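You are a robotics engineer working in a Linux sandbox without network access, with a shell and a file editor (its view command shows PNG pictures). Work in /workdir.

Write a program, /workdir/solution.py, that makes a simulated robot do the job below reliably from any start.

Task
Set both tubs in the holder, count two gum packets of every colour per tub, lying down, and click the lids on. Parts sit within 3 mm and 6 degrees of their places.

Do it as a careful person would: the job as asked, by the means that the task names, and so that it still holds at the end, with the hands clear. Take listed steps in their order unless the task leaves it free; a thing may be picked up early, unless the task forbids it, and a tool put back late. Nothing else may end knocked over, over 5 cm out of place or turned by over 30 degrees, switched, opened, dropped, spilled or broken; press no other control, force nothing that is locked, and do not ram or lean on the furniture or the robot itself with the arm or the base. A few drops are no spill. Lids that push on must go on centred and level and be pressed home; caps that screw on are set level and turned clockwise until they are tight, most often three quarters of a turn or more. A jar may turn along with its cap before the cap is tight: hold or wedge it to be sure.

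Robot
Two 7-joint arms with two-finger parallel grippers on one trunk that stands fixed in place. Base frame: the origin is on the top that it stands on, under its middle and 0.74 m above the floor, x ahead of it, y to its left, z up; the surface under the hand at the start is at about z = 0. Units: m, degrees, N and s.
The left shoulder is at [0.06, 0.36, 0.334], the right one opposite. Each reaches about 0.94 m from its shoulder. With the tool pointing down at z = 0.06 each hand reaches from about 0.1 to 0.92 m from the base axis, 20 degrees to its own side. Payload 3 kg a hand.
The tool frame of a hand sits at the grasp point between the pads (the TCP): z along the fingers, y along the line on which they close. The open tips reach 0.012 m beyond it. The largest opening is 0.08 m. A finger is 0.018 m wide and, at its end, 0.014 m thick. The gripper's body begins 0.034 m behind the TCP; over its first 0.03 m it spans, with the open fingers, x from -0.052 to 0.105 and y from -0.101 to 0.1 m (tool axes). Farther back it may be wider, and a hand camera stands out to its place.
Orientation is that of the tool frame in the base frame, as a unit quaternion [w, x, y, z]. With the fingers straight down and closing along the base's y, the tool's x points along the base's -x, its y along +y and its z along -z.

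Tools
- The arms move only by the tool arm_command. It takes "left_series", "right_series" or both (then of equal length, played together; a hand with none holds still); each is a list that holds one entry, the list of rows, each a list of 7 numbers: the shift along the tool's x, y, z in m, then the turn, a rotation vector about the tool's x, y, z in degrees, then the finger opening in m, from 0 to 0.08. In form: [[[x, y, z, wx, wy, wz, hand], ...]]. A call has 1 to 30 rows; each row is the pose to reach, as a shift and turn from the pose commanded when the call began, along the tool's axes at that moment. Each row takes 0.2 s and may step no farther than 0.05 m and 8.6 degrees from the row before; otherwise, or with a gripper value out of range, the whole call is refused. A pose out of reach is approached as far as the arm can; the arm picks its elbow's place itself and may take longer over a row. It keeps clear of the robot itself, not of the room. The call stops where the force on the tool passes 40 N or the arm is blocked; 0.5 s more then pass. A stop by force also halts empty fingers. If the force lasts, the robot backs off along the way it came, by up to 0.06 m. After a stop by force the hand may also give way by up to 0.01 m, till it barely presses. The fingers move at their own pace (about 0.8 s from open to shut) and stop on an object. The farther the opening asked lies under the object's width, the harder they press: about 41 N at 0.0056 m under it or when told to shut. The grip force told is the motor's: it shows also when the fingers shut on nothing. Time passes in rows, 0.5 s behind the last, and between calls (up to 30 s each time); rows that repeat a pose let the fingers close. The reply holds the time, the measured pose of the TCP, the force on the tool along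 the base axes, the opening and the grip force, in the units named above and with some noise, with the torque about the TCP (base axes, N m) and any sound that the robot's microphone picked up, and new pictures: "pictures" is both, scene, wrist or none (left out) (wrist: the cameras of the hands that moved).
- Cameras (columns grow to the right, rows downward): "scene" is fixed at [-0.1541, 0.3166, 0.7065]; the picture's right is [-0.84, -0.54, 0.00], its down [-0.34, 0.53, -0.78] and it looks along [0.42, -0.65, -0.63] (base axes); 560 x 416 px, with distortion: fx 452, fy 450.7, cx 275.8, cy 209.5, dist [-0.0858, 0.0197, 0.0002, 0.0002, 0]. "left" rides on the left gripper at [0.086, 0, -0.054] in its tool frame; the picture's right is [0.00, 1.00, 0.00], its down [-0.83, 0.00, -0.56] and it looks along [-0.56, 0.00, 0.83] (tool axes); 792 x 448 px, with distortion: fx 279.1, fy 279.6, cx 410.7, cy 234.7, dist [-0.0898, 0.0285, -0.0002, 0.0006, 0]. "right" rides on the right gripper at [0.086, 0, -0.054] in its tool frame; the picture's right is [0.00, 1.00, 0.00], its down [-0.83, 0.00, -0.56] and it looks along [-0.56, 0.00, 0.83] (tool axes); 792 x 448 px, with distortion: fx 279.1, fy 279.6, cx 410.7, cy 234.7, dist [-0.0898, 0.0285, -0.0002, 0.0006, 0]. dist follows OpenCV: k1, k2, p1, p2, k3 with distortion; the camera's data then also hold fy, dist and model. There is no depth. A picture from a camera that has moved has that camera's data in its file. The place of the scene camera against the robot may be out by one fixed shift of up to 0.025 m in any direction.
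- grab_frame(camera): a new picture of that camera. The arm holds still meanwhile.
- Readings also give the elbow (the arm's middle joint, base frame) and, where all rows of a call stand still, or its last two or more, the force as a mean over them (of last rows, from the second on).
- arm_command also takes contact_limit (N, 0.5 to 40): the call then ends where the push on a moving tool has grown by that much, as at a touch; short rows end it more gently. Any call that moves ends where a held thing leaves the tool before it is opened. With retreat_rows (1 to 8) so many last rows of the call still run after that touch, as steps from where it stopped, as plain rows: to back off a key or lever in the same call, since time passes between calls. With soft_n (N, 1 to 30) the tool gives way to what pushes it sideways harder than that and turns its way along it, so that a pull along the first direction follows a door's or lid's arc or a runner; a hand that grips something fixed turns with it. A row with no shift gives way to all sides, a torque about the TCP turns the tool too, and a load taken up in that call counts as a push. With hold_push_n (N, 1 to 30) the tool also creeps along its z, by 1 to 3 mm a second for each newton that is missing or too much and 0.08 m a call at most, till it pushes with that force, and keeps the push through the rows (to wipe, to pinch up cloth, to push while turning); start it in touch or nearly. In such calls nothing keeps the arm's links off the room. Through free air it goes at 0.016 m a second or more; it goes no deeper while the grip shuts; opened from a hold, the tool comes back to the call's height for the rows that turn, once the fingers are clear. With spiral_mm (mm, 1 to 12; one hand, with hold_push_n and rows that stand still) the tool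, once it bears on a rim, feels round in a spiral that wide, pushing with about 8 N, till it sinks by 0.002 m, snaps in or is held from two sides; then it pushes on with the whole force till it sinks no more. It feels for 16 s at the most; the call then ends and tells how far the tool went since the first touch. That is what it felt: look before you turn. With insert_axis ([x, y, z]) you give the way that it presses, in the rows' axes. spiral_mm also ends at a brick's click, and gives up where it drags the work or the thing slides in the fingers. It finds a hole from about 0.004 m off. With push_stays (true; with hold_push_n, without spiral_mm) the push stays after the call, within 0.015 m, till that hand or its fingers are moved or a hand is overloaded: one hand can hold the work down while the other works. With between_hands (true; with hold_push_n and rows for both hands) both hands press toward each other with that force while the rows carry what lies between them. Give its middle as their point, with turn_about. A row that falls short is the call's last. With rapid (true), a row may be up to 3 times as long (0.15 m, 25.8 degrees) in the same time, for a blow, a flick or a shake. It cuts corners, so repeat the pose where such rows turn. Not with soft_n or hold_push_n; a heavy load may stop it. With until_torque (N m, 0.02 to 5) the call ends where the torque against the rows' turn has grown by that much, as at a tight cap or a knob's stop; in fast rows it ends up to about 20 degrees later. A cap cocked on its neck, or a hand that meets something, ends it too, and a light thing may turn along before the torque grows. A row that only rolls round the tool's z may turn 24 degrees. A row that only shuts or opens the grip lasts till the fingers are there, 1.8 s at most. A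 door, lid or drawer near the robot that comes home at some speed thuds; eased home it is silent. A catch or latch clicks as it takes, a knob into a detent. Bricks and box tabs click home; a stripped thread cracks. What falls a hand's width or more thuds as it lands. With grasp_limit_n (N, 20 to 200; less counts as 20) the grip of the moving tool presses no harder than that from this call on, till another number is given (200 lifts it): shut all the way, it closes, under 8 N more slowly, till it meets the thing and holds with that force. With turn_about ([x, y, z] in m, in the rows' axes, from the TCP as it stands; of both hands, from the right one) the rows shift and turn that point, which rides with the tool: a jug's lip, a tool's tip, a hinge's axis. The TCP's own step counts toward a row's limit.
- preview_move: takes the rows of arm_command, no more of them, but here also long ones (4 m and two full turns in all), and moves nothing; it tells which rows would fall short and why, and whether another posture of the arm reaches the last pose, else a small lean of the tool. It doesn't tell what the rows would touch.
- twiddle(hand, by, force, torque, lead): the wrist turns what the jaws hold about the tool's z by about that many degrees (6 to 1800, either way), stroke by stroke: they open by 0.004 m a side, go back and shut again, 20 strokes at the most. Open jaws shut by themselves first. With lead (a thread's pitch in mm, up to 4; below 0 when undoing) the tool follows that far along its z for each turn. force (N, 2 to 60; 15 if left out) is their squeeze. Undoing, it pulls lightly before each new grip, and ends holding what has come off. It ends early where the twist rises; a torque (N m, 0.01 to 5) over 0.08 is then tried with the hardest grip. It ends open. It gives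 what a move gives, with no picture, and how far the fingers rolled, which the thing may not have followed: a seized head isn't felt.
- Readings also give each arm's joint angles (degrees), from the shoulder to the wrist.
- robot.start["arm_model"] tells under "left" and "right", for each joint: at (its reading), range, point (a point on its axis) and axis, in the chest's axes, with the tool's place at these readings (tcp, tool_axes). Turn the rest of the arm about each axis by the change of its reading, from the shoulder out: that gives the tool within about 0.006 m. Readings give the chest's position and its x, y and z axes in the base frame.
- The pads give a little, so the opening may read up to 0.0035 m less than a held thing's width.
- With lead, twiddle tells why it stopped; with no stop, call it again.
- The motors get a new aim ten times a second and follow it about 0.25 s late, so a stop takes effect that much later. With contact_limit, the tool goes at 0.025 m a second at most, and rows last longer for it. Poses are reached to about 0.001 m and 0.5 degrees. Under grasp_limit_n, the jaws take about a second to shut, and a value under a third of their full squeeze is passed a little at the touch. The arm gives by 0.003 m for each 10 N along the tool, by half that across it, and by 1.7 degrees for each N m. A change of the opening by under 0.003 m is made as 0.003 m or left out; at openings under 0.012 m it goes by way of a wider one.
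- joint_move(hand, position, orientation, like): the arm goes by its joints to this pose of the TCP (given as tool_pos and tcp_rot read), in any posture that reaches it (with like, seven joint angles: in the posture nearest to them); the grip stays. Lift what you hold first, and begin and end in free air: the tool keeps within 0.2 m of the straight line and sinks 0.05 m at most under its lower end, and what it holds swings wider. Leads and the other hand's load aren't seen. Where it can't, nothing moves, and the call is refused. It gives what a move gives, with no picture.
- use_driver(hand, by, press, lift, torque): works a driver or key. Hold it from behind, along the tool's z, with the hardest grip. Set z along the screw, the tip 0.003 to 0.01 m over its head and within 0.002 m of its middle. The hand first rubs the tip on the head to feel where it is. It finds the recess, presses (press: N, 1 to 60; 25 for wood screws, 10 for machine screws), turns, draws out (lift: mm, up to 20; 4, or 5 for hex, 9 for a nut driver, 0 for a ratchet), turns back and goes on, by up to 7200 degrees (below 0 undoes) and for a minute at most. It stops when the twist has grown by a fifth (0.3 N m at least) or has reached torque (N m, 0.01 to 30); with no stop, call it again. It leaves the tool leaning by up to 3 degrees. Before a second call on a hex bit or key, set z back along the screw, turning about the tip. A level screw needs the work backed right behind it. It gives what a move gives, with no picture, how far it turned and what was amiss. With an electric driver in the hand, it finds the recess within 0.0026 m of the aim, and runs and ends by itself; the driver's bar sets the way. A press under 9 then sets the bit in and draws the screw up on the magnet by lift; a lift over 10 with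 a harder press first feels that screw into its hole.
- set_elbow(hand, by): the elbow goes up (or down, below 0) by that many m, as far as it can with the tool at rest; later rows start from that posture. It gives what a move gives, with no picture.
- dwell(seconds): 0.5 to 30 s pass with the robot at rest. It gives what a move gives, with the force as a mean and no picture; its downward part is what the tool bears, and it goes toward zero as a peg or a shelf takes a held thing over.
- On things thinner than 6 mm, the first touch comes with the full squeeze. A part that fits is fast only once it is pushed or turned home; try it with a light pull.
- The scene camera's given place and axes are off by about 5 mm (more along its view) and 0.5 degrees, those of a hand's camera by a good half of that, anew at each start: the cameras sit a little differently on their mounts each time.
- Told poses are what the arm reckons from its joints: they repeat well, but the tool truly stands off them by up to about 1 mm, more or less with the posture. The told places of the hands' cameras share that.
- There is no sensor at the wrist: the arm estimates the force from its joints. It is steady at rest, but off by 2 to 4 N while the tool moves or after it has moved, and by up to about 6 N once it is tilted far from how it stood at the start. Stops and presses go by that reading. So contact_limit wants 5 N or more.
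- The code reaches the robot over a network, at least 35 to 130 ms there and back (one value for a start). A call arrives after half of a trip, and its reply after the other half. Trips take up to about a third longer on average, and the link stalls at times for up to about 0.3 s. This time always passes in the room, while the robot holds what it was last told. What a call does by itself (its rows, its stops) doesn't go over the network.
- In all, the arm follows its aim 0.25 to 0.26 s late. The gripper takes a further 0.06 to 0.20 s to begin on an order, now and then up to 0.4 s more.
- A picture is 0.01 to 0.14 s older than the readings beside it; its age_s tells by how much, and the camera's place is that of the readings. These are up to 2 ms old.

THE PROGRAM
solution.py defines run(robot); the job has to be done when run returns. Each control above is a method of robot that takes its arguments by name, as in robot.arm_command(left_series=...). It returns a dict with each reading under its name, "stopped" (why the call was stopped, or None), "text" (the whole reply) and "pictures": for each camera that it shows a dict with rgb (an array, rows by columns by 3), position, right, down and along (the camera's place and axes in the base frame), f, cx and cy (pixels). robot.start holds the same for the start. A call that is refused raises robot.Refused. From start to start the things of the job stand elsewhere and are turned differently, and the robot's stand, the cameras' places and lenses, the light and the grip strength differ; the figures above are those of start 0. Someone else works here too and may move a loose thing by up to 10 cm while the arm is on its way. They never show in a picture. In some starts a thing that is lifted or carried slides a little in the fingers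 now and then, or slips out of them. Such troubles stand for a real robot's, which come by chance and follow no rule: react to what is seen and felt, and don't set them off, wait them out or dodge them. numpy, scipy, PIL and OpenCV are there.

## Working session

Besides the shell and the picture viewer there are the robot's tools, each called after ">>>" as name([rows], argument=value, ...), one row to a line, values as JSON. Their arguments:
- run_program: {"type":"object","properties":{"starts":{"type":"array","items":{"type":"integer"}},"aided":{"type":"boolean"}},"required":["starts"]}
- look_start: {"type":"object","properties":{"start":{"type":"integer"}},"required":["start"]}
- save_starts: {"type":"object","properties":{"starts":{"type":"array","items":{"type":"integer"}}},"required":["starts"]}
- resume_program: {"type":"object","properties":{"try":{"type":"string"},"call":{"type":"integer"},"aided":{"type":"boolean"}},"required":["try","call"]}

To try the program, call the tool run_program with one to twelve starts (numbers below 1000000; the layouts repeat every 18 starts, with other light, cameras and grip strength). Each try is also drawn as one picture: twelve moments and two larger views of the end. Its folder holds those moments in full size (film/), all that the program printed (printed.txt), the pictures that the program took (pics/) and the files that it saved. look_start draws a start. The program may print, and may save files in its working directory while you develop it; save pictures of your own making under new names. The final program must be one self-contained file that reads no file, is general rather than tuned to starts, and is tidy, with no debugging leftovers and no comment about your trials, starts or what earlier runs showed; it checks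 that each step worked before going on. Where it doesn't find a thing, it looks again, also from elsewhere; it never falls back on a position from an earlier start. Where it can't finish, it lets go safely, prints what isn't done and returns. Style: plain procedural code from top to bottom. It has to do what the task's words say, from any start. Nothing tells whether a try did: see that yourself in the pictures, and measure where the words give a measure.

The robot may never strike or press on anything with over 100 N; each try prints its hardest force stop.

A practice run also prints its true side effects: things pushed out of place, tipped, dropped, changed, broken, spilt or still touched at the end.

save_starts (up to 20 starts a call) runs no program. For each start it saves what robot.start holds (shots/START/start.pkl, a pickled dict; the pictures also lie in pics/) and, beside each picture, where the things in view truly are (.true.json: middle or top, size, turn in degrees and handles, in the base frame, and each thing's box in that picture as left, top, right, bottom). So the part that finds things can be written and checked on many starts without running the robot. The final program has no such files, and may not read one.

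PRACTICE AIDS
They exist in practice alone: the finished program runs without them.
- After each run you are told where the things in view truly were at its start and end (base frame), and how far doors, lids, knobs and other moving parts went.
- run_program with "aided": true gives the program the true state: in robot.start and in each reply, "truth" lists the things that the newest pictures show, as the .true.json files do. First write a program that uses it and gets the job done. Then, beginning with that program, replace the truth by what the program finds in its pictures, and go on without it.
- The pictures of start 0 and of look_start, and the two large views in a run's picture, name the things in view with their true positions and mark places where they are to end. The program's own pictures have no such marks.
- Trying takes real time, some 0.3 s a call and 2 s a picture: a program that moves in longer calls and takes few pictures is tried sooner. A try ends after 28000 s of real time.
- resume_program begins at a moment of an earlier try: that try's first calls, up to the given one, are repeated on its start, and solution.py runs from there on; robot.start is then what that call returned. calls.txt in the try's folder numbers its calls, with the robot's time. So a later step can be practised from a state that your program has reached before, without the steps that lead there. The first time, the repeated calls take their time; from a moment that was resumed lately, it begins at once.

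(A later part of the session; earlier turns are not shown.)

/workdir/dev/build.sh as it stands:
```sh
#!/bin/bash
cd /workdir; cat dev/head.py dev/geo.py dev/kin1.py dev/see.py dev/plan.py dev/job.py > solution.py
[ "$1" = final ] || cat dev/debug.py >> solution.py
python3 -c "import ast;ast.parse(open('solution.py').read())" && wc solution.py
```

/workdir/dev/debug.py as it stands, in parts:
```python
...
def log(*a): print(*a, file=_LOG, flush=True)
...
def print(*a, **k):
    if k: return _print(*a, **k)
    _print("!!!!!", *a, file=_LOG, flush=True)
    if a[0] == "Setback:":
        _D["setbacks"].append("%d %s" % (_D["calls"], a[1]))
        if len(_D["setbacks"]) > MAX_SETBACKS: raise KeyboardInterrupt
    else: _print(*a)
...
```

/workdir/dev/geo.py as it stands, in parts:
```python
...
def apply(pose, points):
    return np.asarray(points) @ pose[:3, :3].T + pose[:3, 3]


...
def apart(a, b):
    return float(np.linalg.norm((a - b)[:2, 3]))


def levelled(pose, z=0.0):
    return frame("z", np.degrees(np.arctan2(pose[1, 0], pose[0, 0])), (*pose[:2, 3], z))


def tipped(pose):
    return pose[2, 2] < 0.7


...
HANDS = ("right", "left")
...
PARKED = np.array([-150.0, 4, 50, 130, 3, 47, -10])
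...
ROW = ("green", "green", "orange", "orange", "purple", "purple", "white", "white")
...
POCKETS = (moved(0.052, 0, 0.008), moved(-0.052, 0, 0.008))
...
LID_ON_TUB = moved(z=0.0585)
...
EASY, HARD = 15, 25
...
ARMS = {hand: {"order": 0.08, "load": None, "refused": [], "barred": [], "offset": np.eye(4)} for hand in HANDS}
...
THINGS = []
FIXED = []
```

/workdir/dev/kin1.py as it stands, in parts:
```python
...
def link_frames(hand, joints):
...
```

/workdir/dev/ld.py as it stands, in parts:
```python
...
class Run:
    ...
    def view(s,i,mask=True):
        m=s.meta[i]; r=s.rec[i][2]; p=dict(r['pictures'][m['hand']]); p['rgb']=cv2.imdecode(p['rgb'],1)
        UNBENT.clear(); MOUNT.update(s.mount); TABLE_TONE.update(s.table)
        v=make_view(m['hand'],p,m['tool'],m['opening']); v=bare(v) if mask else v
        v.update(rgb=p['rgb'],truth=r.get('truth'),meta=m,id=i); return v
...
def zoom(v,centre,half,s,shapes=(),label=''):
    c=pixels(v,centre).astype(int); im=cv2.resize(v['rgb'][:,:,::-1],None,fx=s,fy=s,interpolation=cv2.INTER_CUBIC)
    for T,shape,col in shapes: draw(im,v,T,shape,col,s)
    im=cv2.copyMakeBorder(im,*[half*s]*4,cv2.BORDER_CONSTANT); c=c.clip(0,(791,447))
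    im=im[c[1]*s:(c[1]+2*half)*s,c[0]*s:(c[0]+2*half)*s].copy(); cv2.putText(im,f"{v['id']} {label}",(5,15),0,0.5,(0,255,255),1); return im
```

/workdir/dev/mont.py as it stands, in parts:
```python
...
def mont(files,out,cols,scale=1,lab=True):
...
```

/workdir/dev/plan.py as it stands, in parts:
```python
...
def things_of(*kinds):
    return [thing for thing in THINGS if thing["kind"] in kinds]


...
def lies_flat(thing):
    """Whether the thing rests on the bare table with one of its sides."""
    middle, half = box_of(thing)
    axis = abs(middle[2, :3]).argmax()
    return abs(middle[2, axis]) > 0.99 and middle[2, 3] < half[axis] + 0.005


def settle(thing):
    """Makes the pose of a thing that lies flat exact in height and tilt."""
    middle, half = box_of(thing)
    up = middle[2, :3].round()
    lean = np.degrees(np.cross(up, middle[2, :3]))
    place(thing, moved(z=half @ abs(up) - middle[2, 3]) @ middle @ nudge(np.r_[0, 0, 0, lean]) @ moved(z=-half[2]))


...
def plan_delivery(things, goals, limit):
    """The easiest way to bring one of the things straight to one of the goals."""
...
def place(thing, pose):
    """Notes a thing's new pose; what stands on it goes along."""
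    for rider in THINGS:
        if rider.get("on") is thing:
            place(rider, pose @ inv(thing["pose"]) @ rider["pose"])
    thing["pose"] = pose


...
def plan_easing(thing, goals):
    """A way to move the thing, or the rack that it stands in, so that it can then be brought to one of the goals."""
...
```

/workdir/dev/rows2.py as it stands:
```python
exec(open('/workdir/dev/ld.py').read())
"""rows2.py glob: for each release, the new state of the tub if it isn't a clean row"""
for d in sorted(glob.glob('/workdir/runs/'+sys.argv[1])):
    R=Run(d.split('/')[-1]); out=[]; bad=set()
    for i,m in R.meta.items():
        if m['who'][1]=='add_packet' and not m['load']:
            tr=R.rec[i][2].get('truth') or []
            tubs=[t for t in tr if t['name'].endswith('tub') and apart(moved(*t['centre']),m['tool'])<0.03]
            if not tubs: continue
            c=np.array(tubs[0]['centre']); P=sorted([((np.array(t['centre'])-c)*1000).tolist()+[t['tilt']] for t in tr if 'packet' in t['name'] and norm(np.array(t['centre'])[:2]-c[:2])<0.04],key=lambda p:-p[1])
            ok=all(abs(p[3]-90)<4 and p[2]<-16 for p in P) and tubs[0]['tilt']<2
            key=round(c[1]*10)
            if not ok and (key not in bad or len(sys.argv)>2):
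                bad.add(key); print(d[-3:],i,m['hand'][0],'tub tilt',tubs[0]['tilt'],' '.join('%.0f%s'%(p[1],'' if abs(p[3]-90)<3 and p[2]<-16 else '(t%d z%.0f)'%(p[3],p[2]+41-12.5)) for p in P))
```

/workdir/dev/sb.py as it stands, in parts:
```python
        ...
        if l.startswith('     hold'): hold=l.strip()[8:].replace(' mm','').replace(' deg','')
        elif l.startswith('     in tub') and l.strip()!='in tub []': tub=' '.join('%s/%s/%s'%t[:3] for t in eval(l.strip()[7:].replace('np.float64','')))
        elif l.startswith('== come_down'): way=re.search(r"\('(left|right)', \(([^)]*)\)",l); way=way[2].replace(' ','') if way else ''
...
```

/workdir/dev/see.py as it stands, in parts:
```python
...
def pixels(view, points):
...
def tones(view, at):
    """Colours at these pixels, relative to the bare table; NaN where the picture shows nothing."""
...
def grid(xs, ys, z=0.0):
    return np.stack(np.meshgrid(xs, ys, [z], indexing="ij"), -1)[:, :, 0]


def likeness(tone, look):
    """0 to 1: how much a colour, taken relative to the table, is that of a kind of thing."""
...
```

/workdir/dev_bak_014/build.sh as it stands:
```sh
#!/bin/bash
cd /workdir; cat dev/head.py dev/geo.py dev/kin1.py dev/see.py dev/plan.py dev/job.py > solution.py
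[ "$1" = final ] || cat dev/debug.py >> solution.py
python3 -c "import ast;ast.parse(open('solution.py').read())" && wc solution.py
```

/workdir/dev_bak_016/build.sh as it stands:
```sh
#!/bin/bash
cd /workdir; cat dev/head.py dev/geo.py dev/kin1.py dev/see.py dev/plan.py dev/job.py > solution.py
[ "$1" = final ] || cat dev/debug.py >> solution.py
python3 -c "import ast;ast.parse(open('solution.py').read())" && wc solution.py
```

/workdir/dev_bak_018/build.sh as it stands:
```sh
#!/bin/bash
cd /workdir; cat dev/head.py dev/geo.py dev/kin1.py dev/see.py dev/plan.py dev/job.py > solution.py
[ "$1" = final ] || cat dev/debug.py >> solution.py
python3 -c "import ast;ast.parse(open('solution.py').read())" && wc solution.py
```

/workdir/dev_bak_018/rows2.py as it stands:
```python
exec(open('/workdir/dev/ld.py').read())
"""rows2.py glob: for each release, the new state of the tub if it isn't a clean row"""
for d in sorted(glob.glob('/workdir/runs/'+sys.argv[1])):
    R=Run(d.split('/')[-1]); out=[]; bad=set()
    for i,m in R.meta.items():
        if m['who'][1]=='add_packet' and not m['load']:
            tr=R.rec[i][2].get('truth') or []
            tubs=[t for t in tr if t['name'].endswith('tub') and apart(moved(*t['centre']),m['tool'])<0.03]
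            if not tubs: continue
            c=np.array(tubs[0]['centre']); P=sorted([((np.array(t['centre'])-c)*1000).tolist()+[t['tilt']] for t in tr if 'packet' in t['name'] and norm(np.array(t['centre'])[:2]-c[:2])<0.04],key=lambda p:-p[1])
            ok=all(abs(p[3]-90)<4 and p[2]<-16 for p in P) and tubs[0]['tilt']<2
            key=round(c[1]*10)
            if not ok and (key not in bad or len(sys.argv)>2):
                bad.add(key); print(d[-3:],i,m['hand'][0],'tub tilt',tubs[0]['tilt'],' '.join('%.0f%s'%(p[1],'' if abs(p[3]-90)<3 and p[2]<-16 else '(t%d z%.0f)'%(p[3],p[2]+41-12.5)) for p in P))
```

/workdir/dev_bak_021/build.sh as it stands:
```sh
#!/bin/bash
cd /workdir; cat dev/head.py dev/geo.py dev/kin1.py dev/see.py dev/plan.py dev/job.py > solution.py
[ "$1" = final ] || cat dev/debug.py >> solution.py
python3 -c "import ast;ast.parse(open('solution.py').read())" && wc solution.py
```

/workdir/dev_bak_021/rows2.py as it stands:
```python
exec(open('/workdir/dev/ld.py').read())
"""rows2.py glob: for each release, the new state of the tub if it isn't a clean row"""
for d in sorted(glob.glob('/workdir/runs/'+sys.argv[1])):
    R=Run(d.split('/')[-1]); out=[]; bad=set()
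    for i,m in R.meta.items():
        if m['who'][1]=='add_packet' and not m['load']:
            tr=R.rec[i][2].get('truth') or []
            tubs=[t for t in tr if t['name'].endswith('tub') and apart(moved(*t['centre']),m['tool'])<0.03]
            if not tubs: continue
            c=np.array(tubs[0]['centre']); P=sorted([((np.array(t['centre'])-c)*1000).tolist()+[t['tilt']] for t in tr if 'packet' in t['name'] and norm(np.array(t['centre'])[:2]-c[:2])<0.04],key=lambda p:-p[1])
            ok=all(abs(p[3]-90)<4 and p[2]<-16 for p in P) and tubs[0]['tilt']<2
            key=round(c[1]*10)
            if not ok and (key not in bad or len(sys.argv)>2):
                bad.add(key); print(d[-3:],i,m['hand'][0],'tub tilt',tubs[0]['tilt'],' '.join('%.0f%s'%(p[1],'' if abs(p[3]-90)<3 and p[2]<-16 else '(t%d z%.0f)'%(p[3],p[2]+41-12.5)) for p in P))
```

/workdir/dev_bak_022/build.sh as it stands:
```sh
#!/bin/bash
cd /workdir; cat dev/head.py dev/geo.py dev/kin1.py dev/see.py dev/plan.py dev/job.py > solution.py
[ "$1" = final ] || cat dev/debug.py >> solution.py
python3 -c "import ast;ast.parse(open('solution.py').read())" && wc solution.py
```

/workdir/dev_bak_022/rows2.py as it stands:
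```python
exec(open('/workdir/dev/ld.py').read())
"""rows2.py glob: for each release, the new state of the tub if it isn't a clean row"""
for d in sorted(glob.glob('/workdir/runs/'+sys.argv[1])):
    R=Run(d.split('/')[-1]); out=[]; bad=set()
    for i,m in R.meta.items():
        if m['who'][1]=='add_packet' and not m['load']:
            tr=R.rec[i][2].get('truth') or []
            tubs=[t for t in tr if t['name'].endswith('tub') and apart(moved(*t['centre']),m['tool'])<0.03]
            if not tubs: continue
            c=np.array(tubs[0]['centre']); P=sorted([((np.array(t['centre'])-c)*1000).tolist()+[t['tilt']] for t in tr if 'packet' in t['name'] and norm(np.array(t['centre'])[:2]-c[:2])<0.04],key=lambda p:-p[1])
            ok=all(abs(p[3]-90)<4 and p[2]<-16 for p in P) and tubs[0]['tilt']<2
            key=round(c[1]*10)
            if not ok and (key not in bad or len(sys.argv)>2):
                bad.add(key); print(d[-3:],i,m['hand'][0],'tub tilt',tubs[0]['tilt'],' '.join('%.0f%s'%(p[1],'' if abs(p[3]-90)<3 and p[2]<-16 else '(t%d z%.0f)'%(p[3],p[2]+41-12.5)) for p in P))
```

```bash
cd /workdir && cat > dev/t36.py <<'E'
exec(open('/workdir/dev/ld.py').read())
"""t36.py run:call ... : plans from the state at that view"""
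for arg in sys.argv[1:]:
    name,call=arg.split(':'); R=Run(name); m=R.meta[min(i for i in R.meta if i>=int(call))] if int(call) else R.meta[max(R.meta)]
    THINGS[:]=[{'kind':t['kind'],'pose':t['pose']} for t in m['things'] if t['pose'] is not None]; FIXED[:]=m['fixed']
    import re
    for line in open(R.dir+'/log.txt'):
        if line.startswith('== made out (') : last=line
    for t in THINGS:
        if t['kind'] in ('lid','tub') and lies_flat(t): settle(t)
    for h in HANDS: ARMS[h].update(joints=PARKED.copy(),tool=link_frames(h,PARKED)[-1][0],opening=0.08)
    holder,=things_of('holder')
    for thing in [t for t in THINGS if tipped(t['pose'])]:
        kind=thing['kind']
        if kind=='tub': goals=[{"pose": holder["pose"] @ POCKETS[k], "touches": [holder], "opening": 0.08, "hover": 0.15} for k in (0,1)]
        else: goals=[{"pose": t["pose"] @ LID_ON_TUB, "touches": things_of("holder","tub"), "opening": 0.08, "hover": 0.135} for t in things_of('tub')]
        print('---',arg,kind,thing['pose'][:3,3],thing['pose'][2,:3].round(2),flush=True)
        for k in range(5):
            t=time.time(); way=plan_delivery([thing],goals,EASY)
            if way: print('   deliver',way['name'],round(way['cost'],1)); break
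            way=plan_easing(thing,goals)
            if not way: print('   NO EASING %.0fs'%(time.time()-t)); break
            to=way['to']; print('   ease',way['name'],round(way['cost'],1),'z %.4f'%(thing['pose']@way['grip']['tool'])[2,3],'to',to[:3,3],to[2,:3].round(2),'%.0fs'%(time.time()-t),flush=True)
            if kind=='lid' and 0.2<to[2,2]<0.7: to=levelled(to)
            place(thing,to)
E
export OMP_NUM_THREADS=1; (timeout 550 python3 dev/t36.py 022_start181:168 022_start183:0 022_start191:175 > /tmp/a.txt 2>&1 & timeout 550 python3 dev/t35.py '021_start18[15]' > /tmp/b.txt 2>&1; wait); cat /tmp/a.txt /tmp/b.txt; grep -E "== found" runs/022_start180/log.txt; grep -E "== DROP|== found|== easing|!!!!!" runs/022_start188/log.txt | sed -E 's/np.float64//g' | cut -c1-170
```

```text
--- 022_start181:168 lid [0.411 0.063 0.016] [-0. -0. -1.]
   ease ('right', (0.012, 180, 240), 0) 4.7 z 0.0158 to [0.455 0.045 0.037] [-0.94  0.    0.34] 3s
   deliver ('right', (0.08, 0, 0, 0, 0, 0.0), 0) 1.2
--- 022_start183:0 lid [0.421 0.081 0.016] [ 0. -0. -1.]
   ease ('left', (0.02, 100, 0, 0, 0, 0.0), 0) 1.9 z 0.0280 to [0.421 0.101 0.016] [ 0. -0. -1.] 55s
   ease ('left', (0.012, 180, 240), 0) 7.9 z 0.0158 to [ 0.2   -0.008  0.037] [-0.94  0.    0.34] 2s
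   ease ('left', (0.02, 240, 0, 0, 0, 0.0), 0) 1.5 z 0.0280 to [0.184 0.021 0.   ] [0. 0. 1.] 3s
   deliver ('right', (0.08, 0, 10, 0, 0.01, 0.0), 0) 7.4
--- 022_start191:175 tub [ 0.447 -0.159  0.039] [-1.  0.  0.]
   ease ('right', (0.012, 0, 315), 0) 3.4 z 0.0660 to [ 0.45 -0.2   0.  ] [0. 0. 1.] 3s
   deliver ('left', (0.08, 0, 0, 0, 0, 0.0), 0) 1.4
--- 022_start191:175 tub [ 0.331 -0.082  0.032] [ 0.02 -0.9   0.44]
   ease ('right', (0.004, 0, 45), 0) 2.9 z 0.0691 to [ 0.167 -0.1    0.039] [-1.  0.  0.] 3s
   ease ('left', (0.012, 0, 315), 0) 2.7 z 0.0660 to [ 0.2  -0.05  0.  ] [0. 0. 1.] 3s
   deliver ('left', (0.08, 180, 0, 0, 0, 0.0), 0) 1.4
--- ('181', 77) tub [0.469 0.03  0.033] [-0.03 -1.   -0.04]
   ease ('right', (0.004, 180, 45), 0) 2.7 lean 43 -> -45 to [0.483 0.05  0.039] [-1.  0.  0.] put 0.4 routes 3 1 2s
   ease ('right', (0.012, 180, 60), 0) 4.5 lean -30 -> 60 to [0.45 0.05 0.  ] [0. 0. 1.] put 2.5 routes 3 1 3s
   deliver ('left', (0.08, 0, 0, 0, 0, 0.0), 0) 1.5
--- ('181', 249) tub [ 0.134 -0.246  0.029] [-0.04  1.   -0.01]
Traceback (most recent call last):
  File "/workdir/dev/t35.py", line 28, in <module>
    route=plan_route(way['hand'],put['joints']); ARMS[way['hand']].update(joints=PARKED.copy(),load=None); thing['pose']=keep
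  File "/workdir/dev/plan.py", line 157, in plan_route
    ends = np.array([arm["joints"], goal])
ValueError: setting an array element with a sequence. The requested array has an inhomogeneous shape after 1 dimensions. The detected shape was (2,) + inhomogeneous part.
== found tub (0.1313 -0.1881 0.0000 y66.1) tilt 0 0.59 err[-0.7 -0.1 0.0 mm 0.1 deg tilt 0] 48s
== found tub (0.1511 -0.3121 0.0284 y131.2) tilt 90 0.47 err[-3.1 -3.3 -0.6 mm 0.2 deg tilt 90] 44s
== DROP tub back 0.159
!!!!! Setback: the tub is not in the right hand
== found tub (0.3894 -0.6942 0.0272 y73.1) tilt 89 0.64 err[-0.1 -0.6 -1.5 mm 0.1 deg tilt 90] 55s
== DROP tub back 0.132
!!!!! Setback: the tub is not in the right hand
== found tub (0.4885 -0.5906 0.0380 y170.6) tilt 90 0.57 err[0.9 -0.9 -1.1 mm -89.4 deg tilt 90] 48s
== easing ('tub', '(0.4885 -0.5906 0.0380 y170.6)', ('right', (0.012, 180, 45), 0), (1.7), '(0.4500 -0.6000 0.0000 y45.0)') 1s
== found tub (0.4473 -0.6020 0.0000 y43.1) tilt 0 0.66 err[1.3 -1.0 0.0 mm 0.1 deg tilt 0] 23s
== DROP tub back 0.134
!!!!! Setback: the tub is not in the right hand
== found tub (0.6600 -0.7253 0.0949 y93.0) tilt 58 0.68 err[155.0 -161.2 83.4 mm 17.0 deg tilt 90] 44s
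!!!!! Setback: a tub is not where it was
== found tub (0.4451 -0.5581 0.0264 y75.9) tilt 88 0.66 err[0.1 -0.1 -1.5 mm -0.1 deg tilt 90] 27s
== easing ('tub', '(0.4451 -0.5581 0.0264 y75.9)', ('right', (0.004, 180, 150), 0), (3.6), '(0.4170 -0.5500 0.0390 y0.0)') 1s
== found tub (0.4149 -0.5474 0.0387 y117.5) tilt 91 0.79 err[-1.1 -0.5 -0.7 mm -60.5 deg tilt 90] 31s
== easing ('tub', '(0.4149 -0.5474 0.0387 y117.5)', ('right', (0.004, 0, 270), 0), (0.1), '(0.4830 -0.5500 0.0390 y0.0)') 5s
== found tub (0.4839 -0.5507 0.0373 y79.2) tilt 90 0.68 err[0.9 -1.1 -1.8 mm 80.2 deg tilt 90] 22s
== easing ('tub', '(0.4839 -0.5507 0.0373 y79.2)', ('right', (0.012, 180, 60), 0), (6.7), '(0.4000 -0.2500 0.0000 y90.0)') 2s
== found tub (0.4006 -0.2541 0.0000 y91.4) tilt 0 0.61 err[1.6 -2.1 0.0 mm 0.4 deg tilt 0] 18s
== DROP tub back 0.022
!!!!! Setback: the tub is not in the left hand
== found tub (0.3402 -0.3469 0.0208 y93.3) tilt 0 0.76 err[0.1 0.3 0.8 mm -0.7 deg tilt 0] 17s
== easing ('tub', '(0.3894 -0.6942 0.0272 y73.1)', ('right', (0.004, 180, 45), 0), (2.7), '(0.3670 -0.7000 0.0390 y0.0)') 2s
!!!!! Setback: the tub is not in the right hand
== found tub (0.3904 -0.7091 0.0367 y37.9) tilt 89 0.68 err[0.4 0.2 -1.6 mm 37.9 deg tilt 90] 18s
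== easing ('tub', '(0.3904 -0.7091 0.0367 y37.9)', ('right', (0.012, 180, 60), 0), (2.7), '(0.4000 -0.7000 0.0000 y0.0)') 1s
== found tub (0.3973 -0.7029 0.0000 y178.9) tilt 0 0.59 err[-1.7 -1.9 0.0 mm -0.1 deg tilt 0] 16s
== DROP tub back 0.042
!!!!! Setback: the tub is not in the right hand
== found tub (0.3653 -0.6114 0.0277 y15.3) tilt 91 0.72 err[-0.0 -0.2 -1.6 mm 0.3 deg tilt 90] 32s
== easing ('tub', '(0.3653 -0.6114 0.0277 y15.3)', ('right', (0.004, 180, 225), 0), (1.4), '(0.3767 -0.6233 0.0390 y45.0)') 2s
== found tub (0.4274 -0.5783 0.0377 y2.1) tilt 90 0.60 err[1.8 0.6 -1.5 mm -42.9 deg tilt 90] 34s
== easing ('tub', '(0.4274 -0.5783 0.0377 y2.1)', ('right', (0.012, 0, 315), 0), (2.3), '(0.4500 -0.5500 0.0000 y90.0)') 1s
== found tub (0.4506 -0.5533 0.0642 y90.4) tilt 177 0.64 err[0.8 0.3 -1.7 mm 0.4 deg tilt 180] 19s
== easing ('tub', '(0.4506 -0.5533 0.0642 y90.4)', ('right', (0.012, 180, 150), 0), (2.7), '(0.4500 -0.6330 0.0390 y90.0)') 2s
== found tub (0.4515 -0.6335 0.0382 y41.8) tilt 90 0.73 err[0.9 -0.5 -0.7 mm -48.2 deg tilt 90] 18s
== easing ('tub', '(0.4515 -0.6335 0.0382 y41.8)', ('right', (0.012, 0, 315), 0), (3.3), '(0.4500 -0.6500 0.0000 y0.0)') 1s
== found tub (0.4495 -0.6497 0.0000 y0.1) tilt 0 0.73 err[1.5 0.3 0.0 mm 0.1 deg tilt 0] 18s
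== DROP tub back 0.095
!!!!! Setback: the tub is not in the right hand
== found tub (0.4138 -0.6052 0.0000 y90.3) tilt 0 0.59 err[0.8 -2.2 0.0 mm 0.3 deg tilt 0] 34s
== easing ('lid', '(0.6193 -0.7114 0.0000 y171.7)', ('right', (0.02, 80, -15, 0, 0, 0.0), 0), (3.2), '(0.6193 -0.7664 0.0000 y171.7)') 3s
!!!!! Both tubs are filled and closed.
```

```bash
cd /workdir && ls runs | sed 's/_start.*//' | uniq -c | tail -9; cat > dev/t37.py <<'E'
exec(open('/workdir/dev/ld.py').read())
import collections
out=collections.defaultdict(list)
for pat in sys.argv[1:]:
  for d in sorted(glob.glob('/workdir/runs/'+pat)):
    R=Run(d.split('/')[-1])
    for i,m in R.meta.items():
        if m['who'][1]=='add_packet' and not m['load']:
            v=R.view(i); tub=min((t for t in m['things'] if t['kind']=='tub'),key=lambda t:apart(t['pose'],m['tool']))
            seen=tones(v,pixels(v,apply(tub['pose'],grid(np.arange(-0.036,0.0361,0.001),np.arange(-0.012,0.0121,0.002),0.02))))
            for c in set(ROW):
                w=np.nanmean(likeness(seen,c),1).sum()
                out[c,tub['packets'].count(c),c==tub['packets'][-1]].append((w,d[-12:],i,np.isnan(seen[...,0]).mean()))
for k in sorted(out):
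    o=sorted(out[k]); w=[x[0] for x in o]; print(k,len(o),np.percentile(w,[0,2,10,50,90,98,100]).round(1),o[0][1:3],o[-1][1:3],'nan %.2f'%max(x[3] for x in o))
E
OMP_NUM_THREADS=1 python3 dev/t37.py '018*'
```

```text
     12 014
      2 015
     12 016
      4 017
     12 018
      6 019
      8 020
     12 021
     12 022
('green', 1, True) 24 [6.4 6.4 6.6 6.9 7.8 8.  8. ] ('018_start151', 399) ('018_start150', 120) nan 0.00
('green', 2, False) 143 [ 4.2  5.4 11.5 13.2 15.5 19.4 23.2] ('018_start151', 218) ('018_start150', 270) nan 0.00
('green', 2, True) 24 [13.5 13.6 13.8 14.7 17.1 17.3 17.3] ('018_start152', 135) ('018_start150', 461) nan 0.00
('orange', 0, False) 48 [0. 0. 0. 0. 0. 0. 0.] ('018_start144', 132) ('018_start160', 313) nan 0.00
('orange', 1, False) 72 [ 0.4  1.1  2.3  4.4  6.4  7.8 13.6] ('018_start160', 392) ('018_start150', 581) nan 0.00
('orange', 1, True) 24 [3.5 3.6 3.8 4.5 6.9 7.  7.1] ('018_start152', 161) ('018_start144', 360) nan 0.00
('orange', 2, False) 23 [ 0.7  2.6  5.9  9.  11.6 14.8 15.5] ('018_start150', 411) ('018_start157', 462) nan 0.00
('orange', 2, True) 24 [ 0.8  2.8  6.3  9.2 13.7 14.9 15.4] ('018_start160', 453) ('018_start157', 443) nan 0.00
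('purple', 0, False) 120 [0. 0. 0. 0. 0. 0. 0.] ('018_start144', 132) ('018_start151', 252) nan 0.00
('purple', 1, False) 24 [ 4.3  4.6  6.   7.2  8.6 10.8 12.4] ('018_start150', 645) ('018_start151', 341) nan 0.00
('purple', 1, True) 24 [ 5.7  5.9  6.4  6.9  8.7 12.7 15.8] ('018_start152', 224) ('018_start151', 289) nan 0.00
('purple', 2, True) 23 [11.8 12.3 13.2 14.4 18.5 19.7 20.5] ('018_start152', 264) ('018_start151', 378) nan 0.00
('white', 0, False) 72 [ 0.6  0.9  4.8 15.5 28.1 35.4 36.8] ('018_start147', 336) ('018_start149', 315) nan 0.00
('white', 1, True) 24 [ 6.9  7.1  8.3 19.5 26.8 32.  35.8] ('018_start147', 383) ('018_start151', 218) nan 0.00
('white', 2, False) 71 [ 4.3  8.4 10.3 14.4 20.9 24.3 26.4] ('018_start151', 378) ('018_start160', 453) nan 0.00
('white', 2, True) 24 [11.8 12.7 15.  24.1 31.5 38.1 43. ] ('018_start147', 238) ('018_start151', 252) nan 0.00
```

```bash
cd /workdir && python3 - <<'E'
exec(open('dev/ld.py').read())
ims=[]
for n,i in (('018_start160',453),('018_start160',392),('018_start150',411),('018_start151',378),('018_start151',218),('018_start149',315)):
    R=Run(n); v=R.view(i); m=v['meta']; tub=min((t for t in m['things'] if t['kind']=='tub'),key=lambda t:apart(t['pose'],m['tool']))
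    ims.append(zoom(v,apply(tub['pose'],(0,0,0.02)),90,2,label=n))
mont(ims,'v/a.png',3)
E
```

```text
(no output)
```

View /workdir/v/a.png

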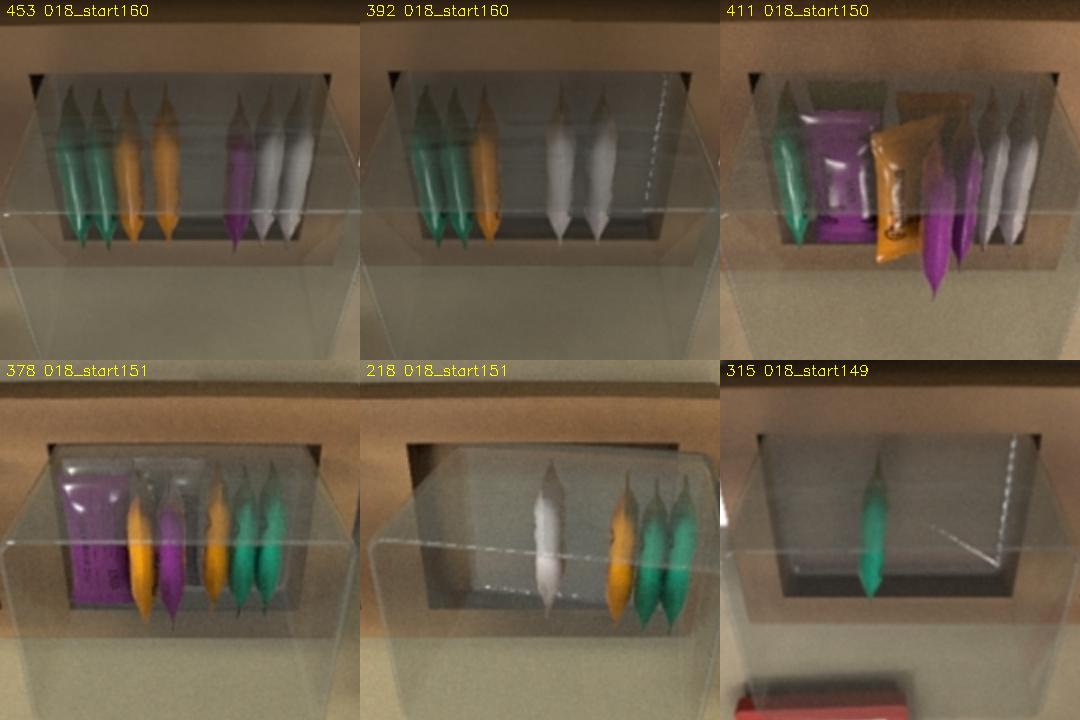

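```bash
cd /workdir && python3 dev/rows2.py '018*'; python3 dev/rows2.py '019*';  python3 dev/rows2.py '020*'; for r in runs/01[89]* runs/020*; do echo $r $(grep -c "Setback" $r/log.txt) $(tail -1 $r/log.txt | cut -c1-80); done
```

```text
145 242 r tub tilt 10 33(t100 z16) 18(t157 z12) 3(t19 z8) -13(t100 z8) -20(t80 z6)
148 467 l tub tilt 0 32 24 16 0(t180 z4) -6(t90 z18) -16 -24 -32
150 207 l tub tilt 10 35(t100 z16) 24(t100 z14) 3(t170 z4) -18(t66 z8)
150 537 l tub tilt 10 34(t80 z16) 25(t80 z14) 1(t170 z4) -29(t80 z4)
151 218 l tub tilt 11 35(t101 z17) 27(t101 z14) 18(t101 z14)
163 363 r tub tilt 0 32 24 16 2(t42 z20) -6(t138 z16) -11(t138 z9)
163 685 l tub tilt 0 31 23 9(t0 z24) -5 -15 -24 -32
164 700 l tub tilt 0 31 23 15 11(t0 z24) 1(t180 z32) -6 -17
165 193 r tub tilt 0 17(t180 z4)
165 728 r tub tilt 0 31 23 15 5 -1(t180 z24) -16 -24 -32
167 205 r tub tilt 0 18 6(t87 z17) -12(t180 z4)
167 414 l tub tilt 0 22(t0 z4)
171 220 r tub tilt 0 2(t90 z26) -9(t0 z12) -13(t0 z4)
172 430 r tub tilt 0 20(t0 z4) -14(t180 z4)
176 211 l tub tilt 0 17 6 -20(t180 z4)
runs/018_start144 0 !!!!! Both tubs are filled and closed.
runs/018_start145 0 !!!!! Both tubs are filled and closed.
runs/018_start146 0 !!!!! Both tubs are filled and closed.
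runs/018_start147 1 !!!!! Both tubs are filled and closed.
runs/018_start148 1 !!!!! Both tubs are filled and closed.
runs/018_start149 2 !!!!! Both tubs are filled and closed.
runs/018_start150 10 !!!!! Not done: a purple packet is missing from a tub; a lid is not on
runs/018_start151 3 !!!!! Both tubs are filled and closed.
runs/018_start152 0 !!!!! Both tubs are filled and closed.
runs/018_start157 0 !!!!! Both tubs are filled and closed.
runs/018_start159 0 !!!!! Both tubs are filled and closed.
runs/018_start160 1 !!!!! Both tubs are filled and closed.
runs/019_start1 0 !!!!! Both tubs are filled and closed.
runs/019_start10 0 !!!!! Both tubs are filled and closed.
runs/019_start11 0 !!!!! Both tubs are filled and closed.
runs/019_start14 0 !!!!! Both tubs are filled and closed.
runs/019_start3 0 !!!!! Both tubs are filled and closed.
runs/019_start4 0 !!!!! Both tubs are filled and closed.
runs/020_start163 4 !!!!! Both tubs are filled and closed.
runs/020_start164 6 !!!!! Both tubs are filled and closed.
runs/020_start165 4 !!!!! Both tubs are filled and closed.
runs/020_start166 8 !!!!! Not done: a tub is not in the holder; nothing is packed
runs/020_start167 6 !!!!! Both tubs are filled and closed.
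runs/020_start171 17 !!!!! Not done: a lid is not on; a lid is not on
runs/020_start172 5 !!!!! Both tubs are filled and closed.
runs/020_start176 11 !!!!! Not done: a white packet is missing from a tub; a lid is not on
```

```bash
cd /workdir && dev/build.sh && python3 -c "import solution" && rm -f log.txt rec.pkl views.pkl
```

```text
 1873 12081 94181 solution.py
```

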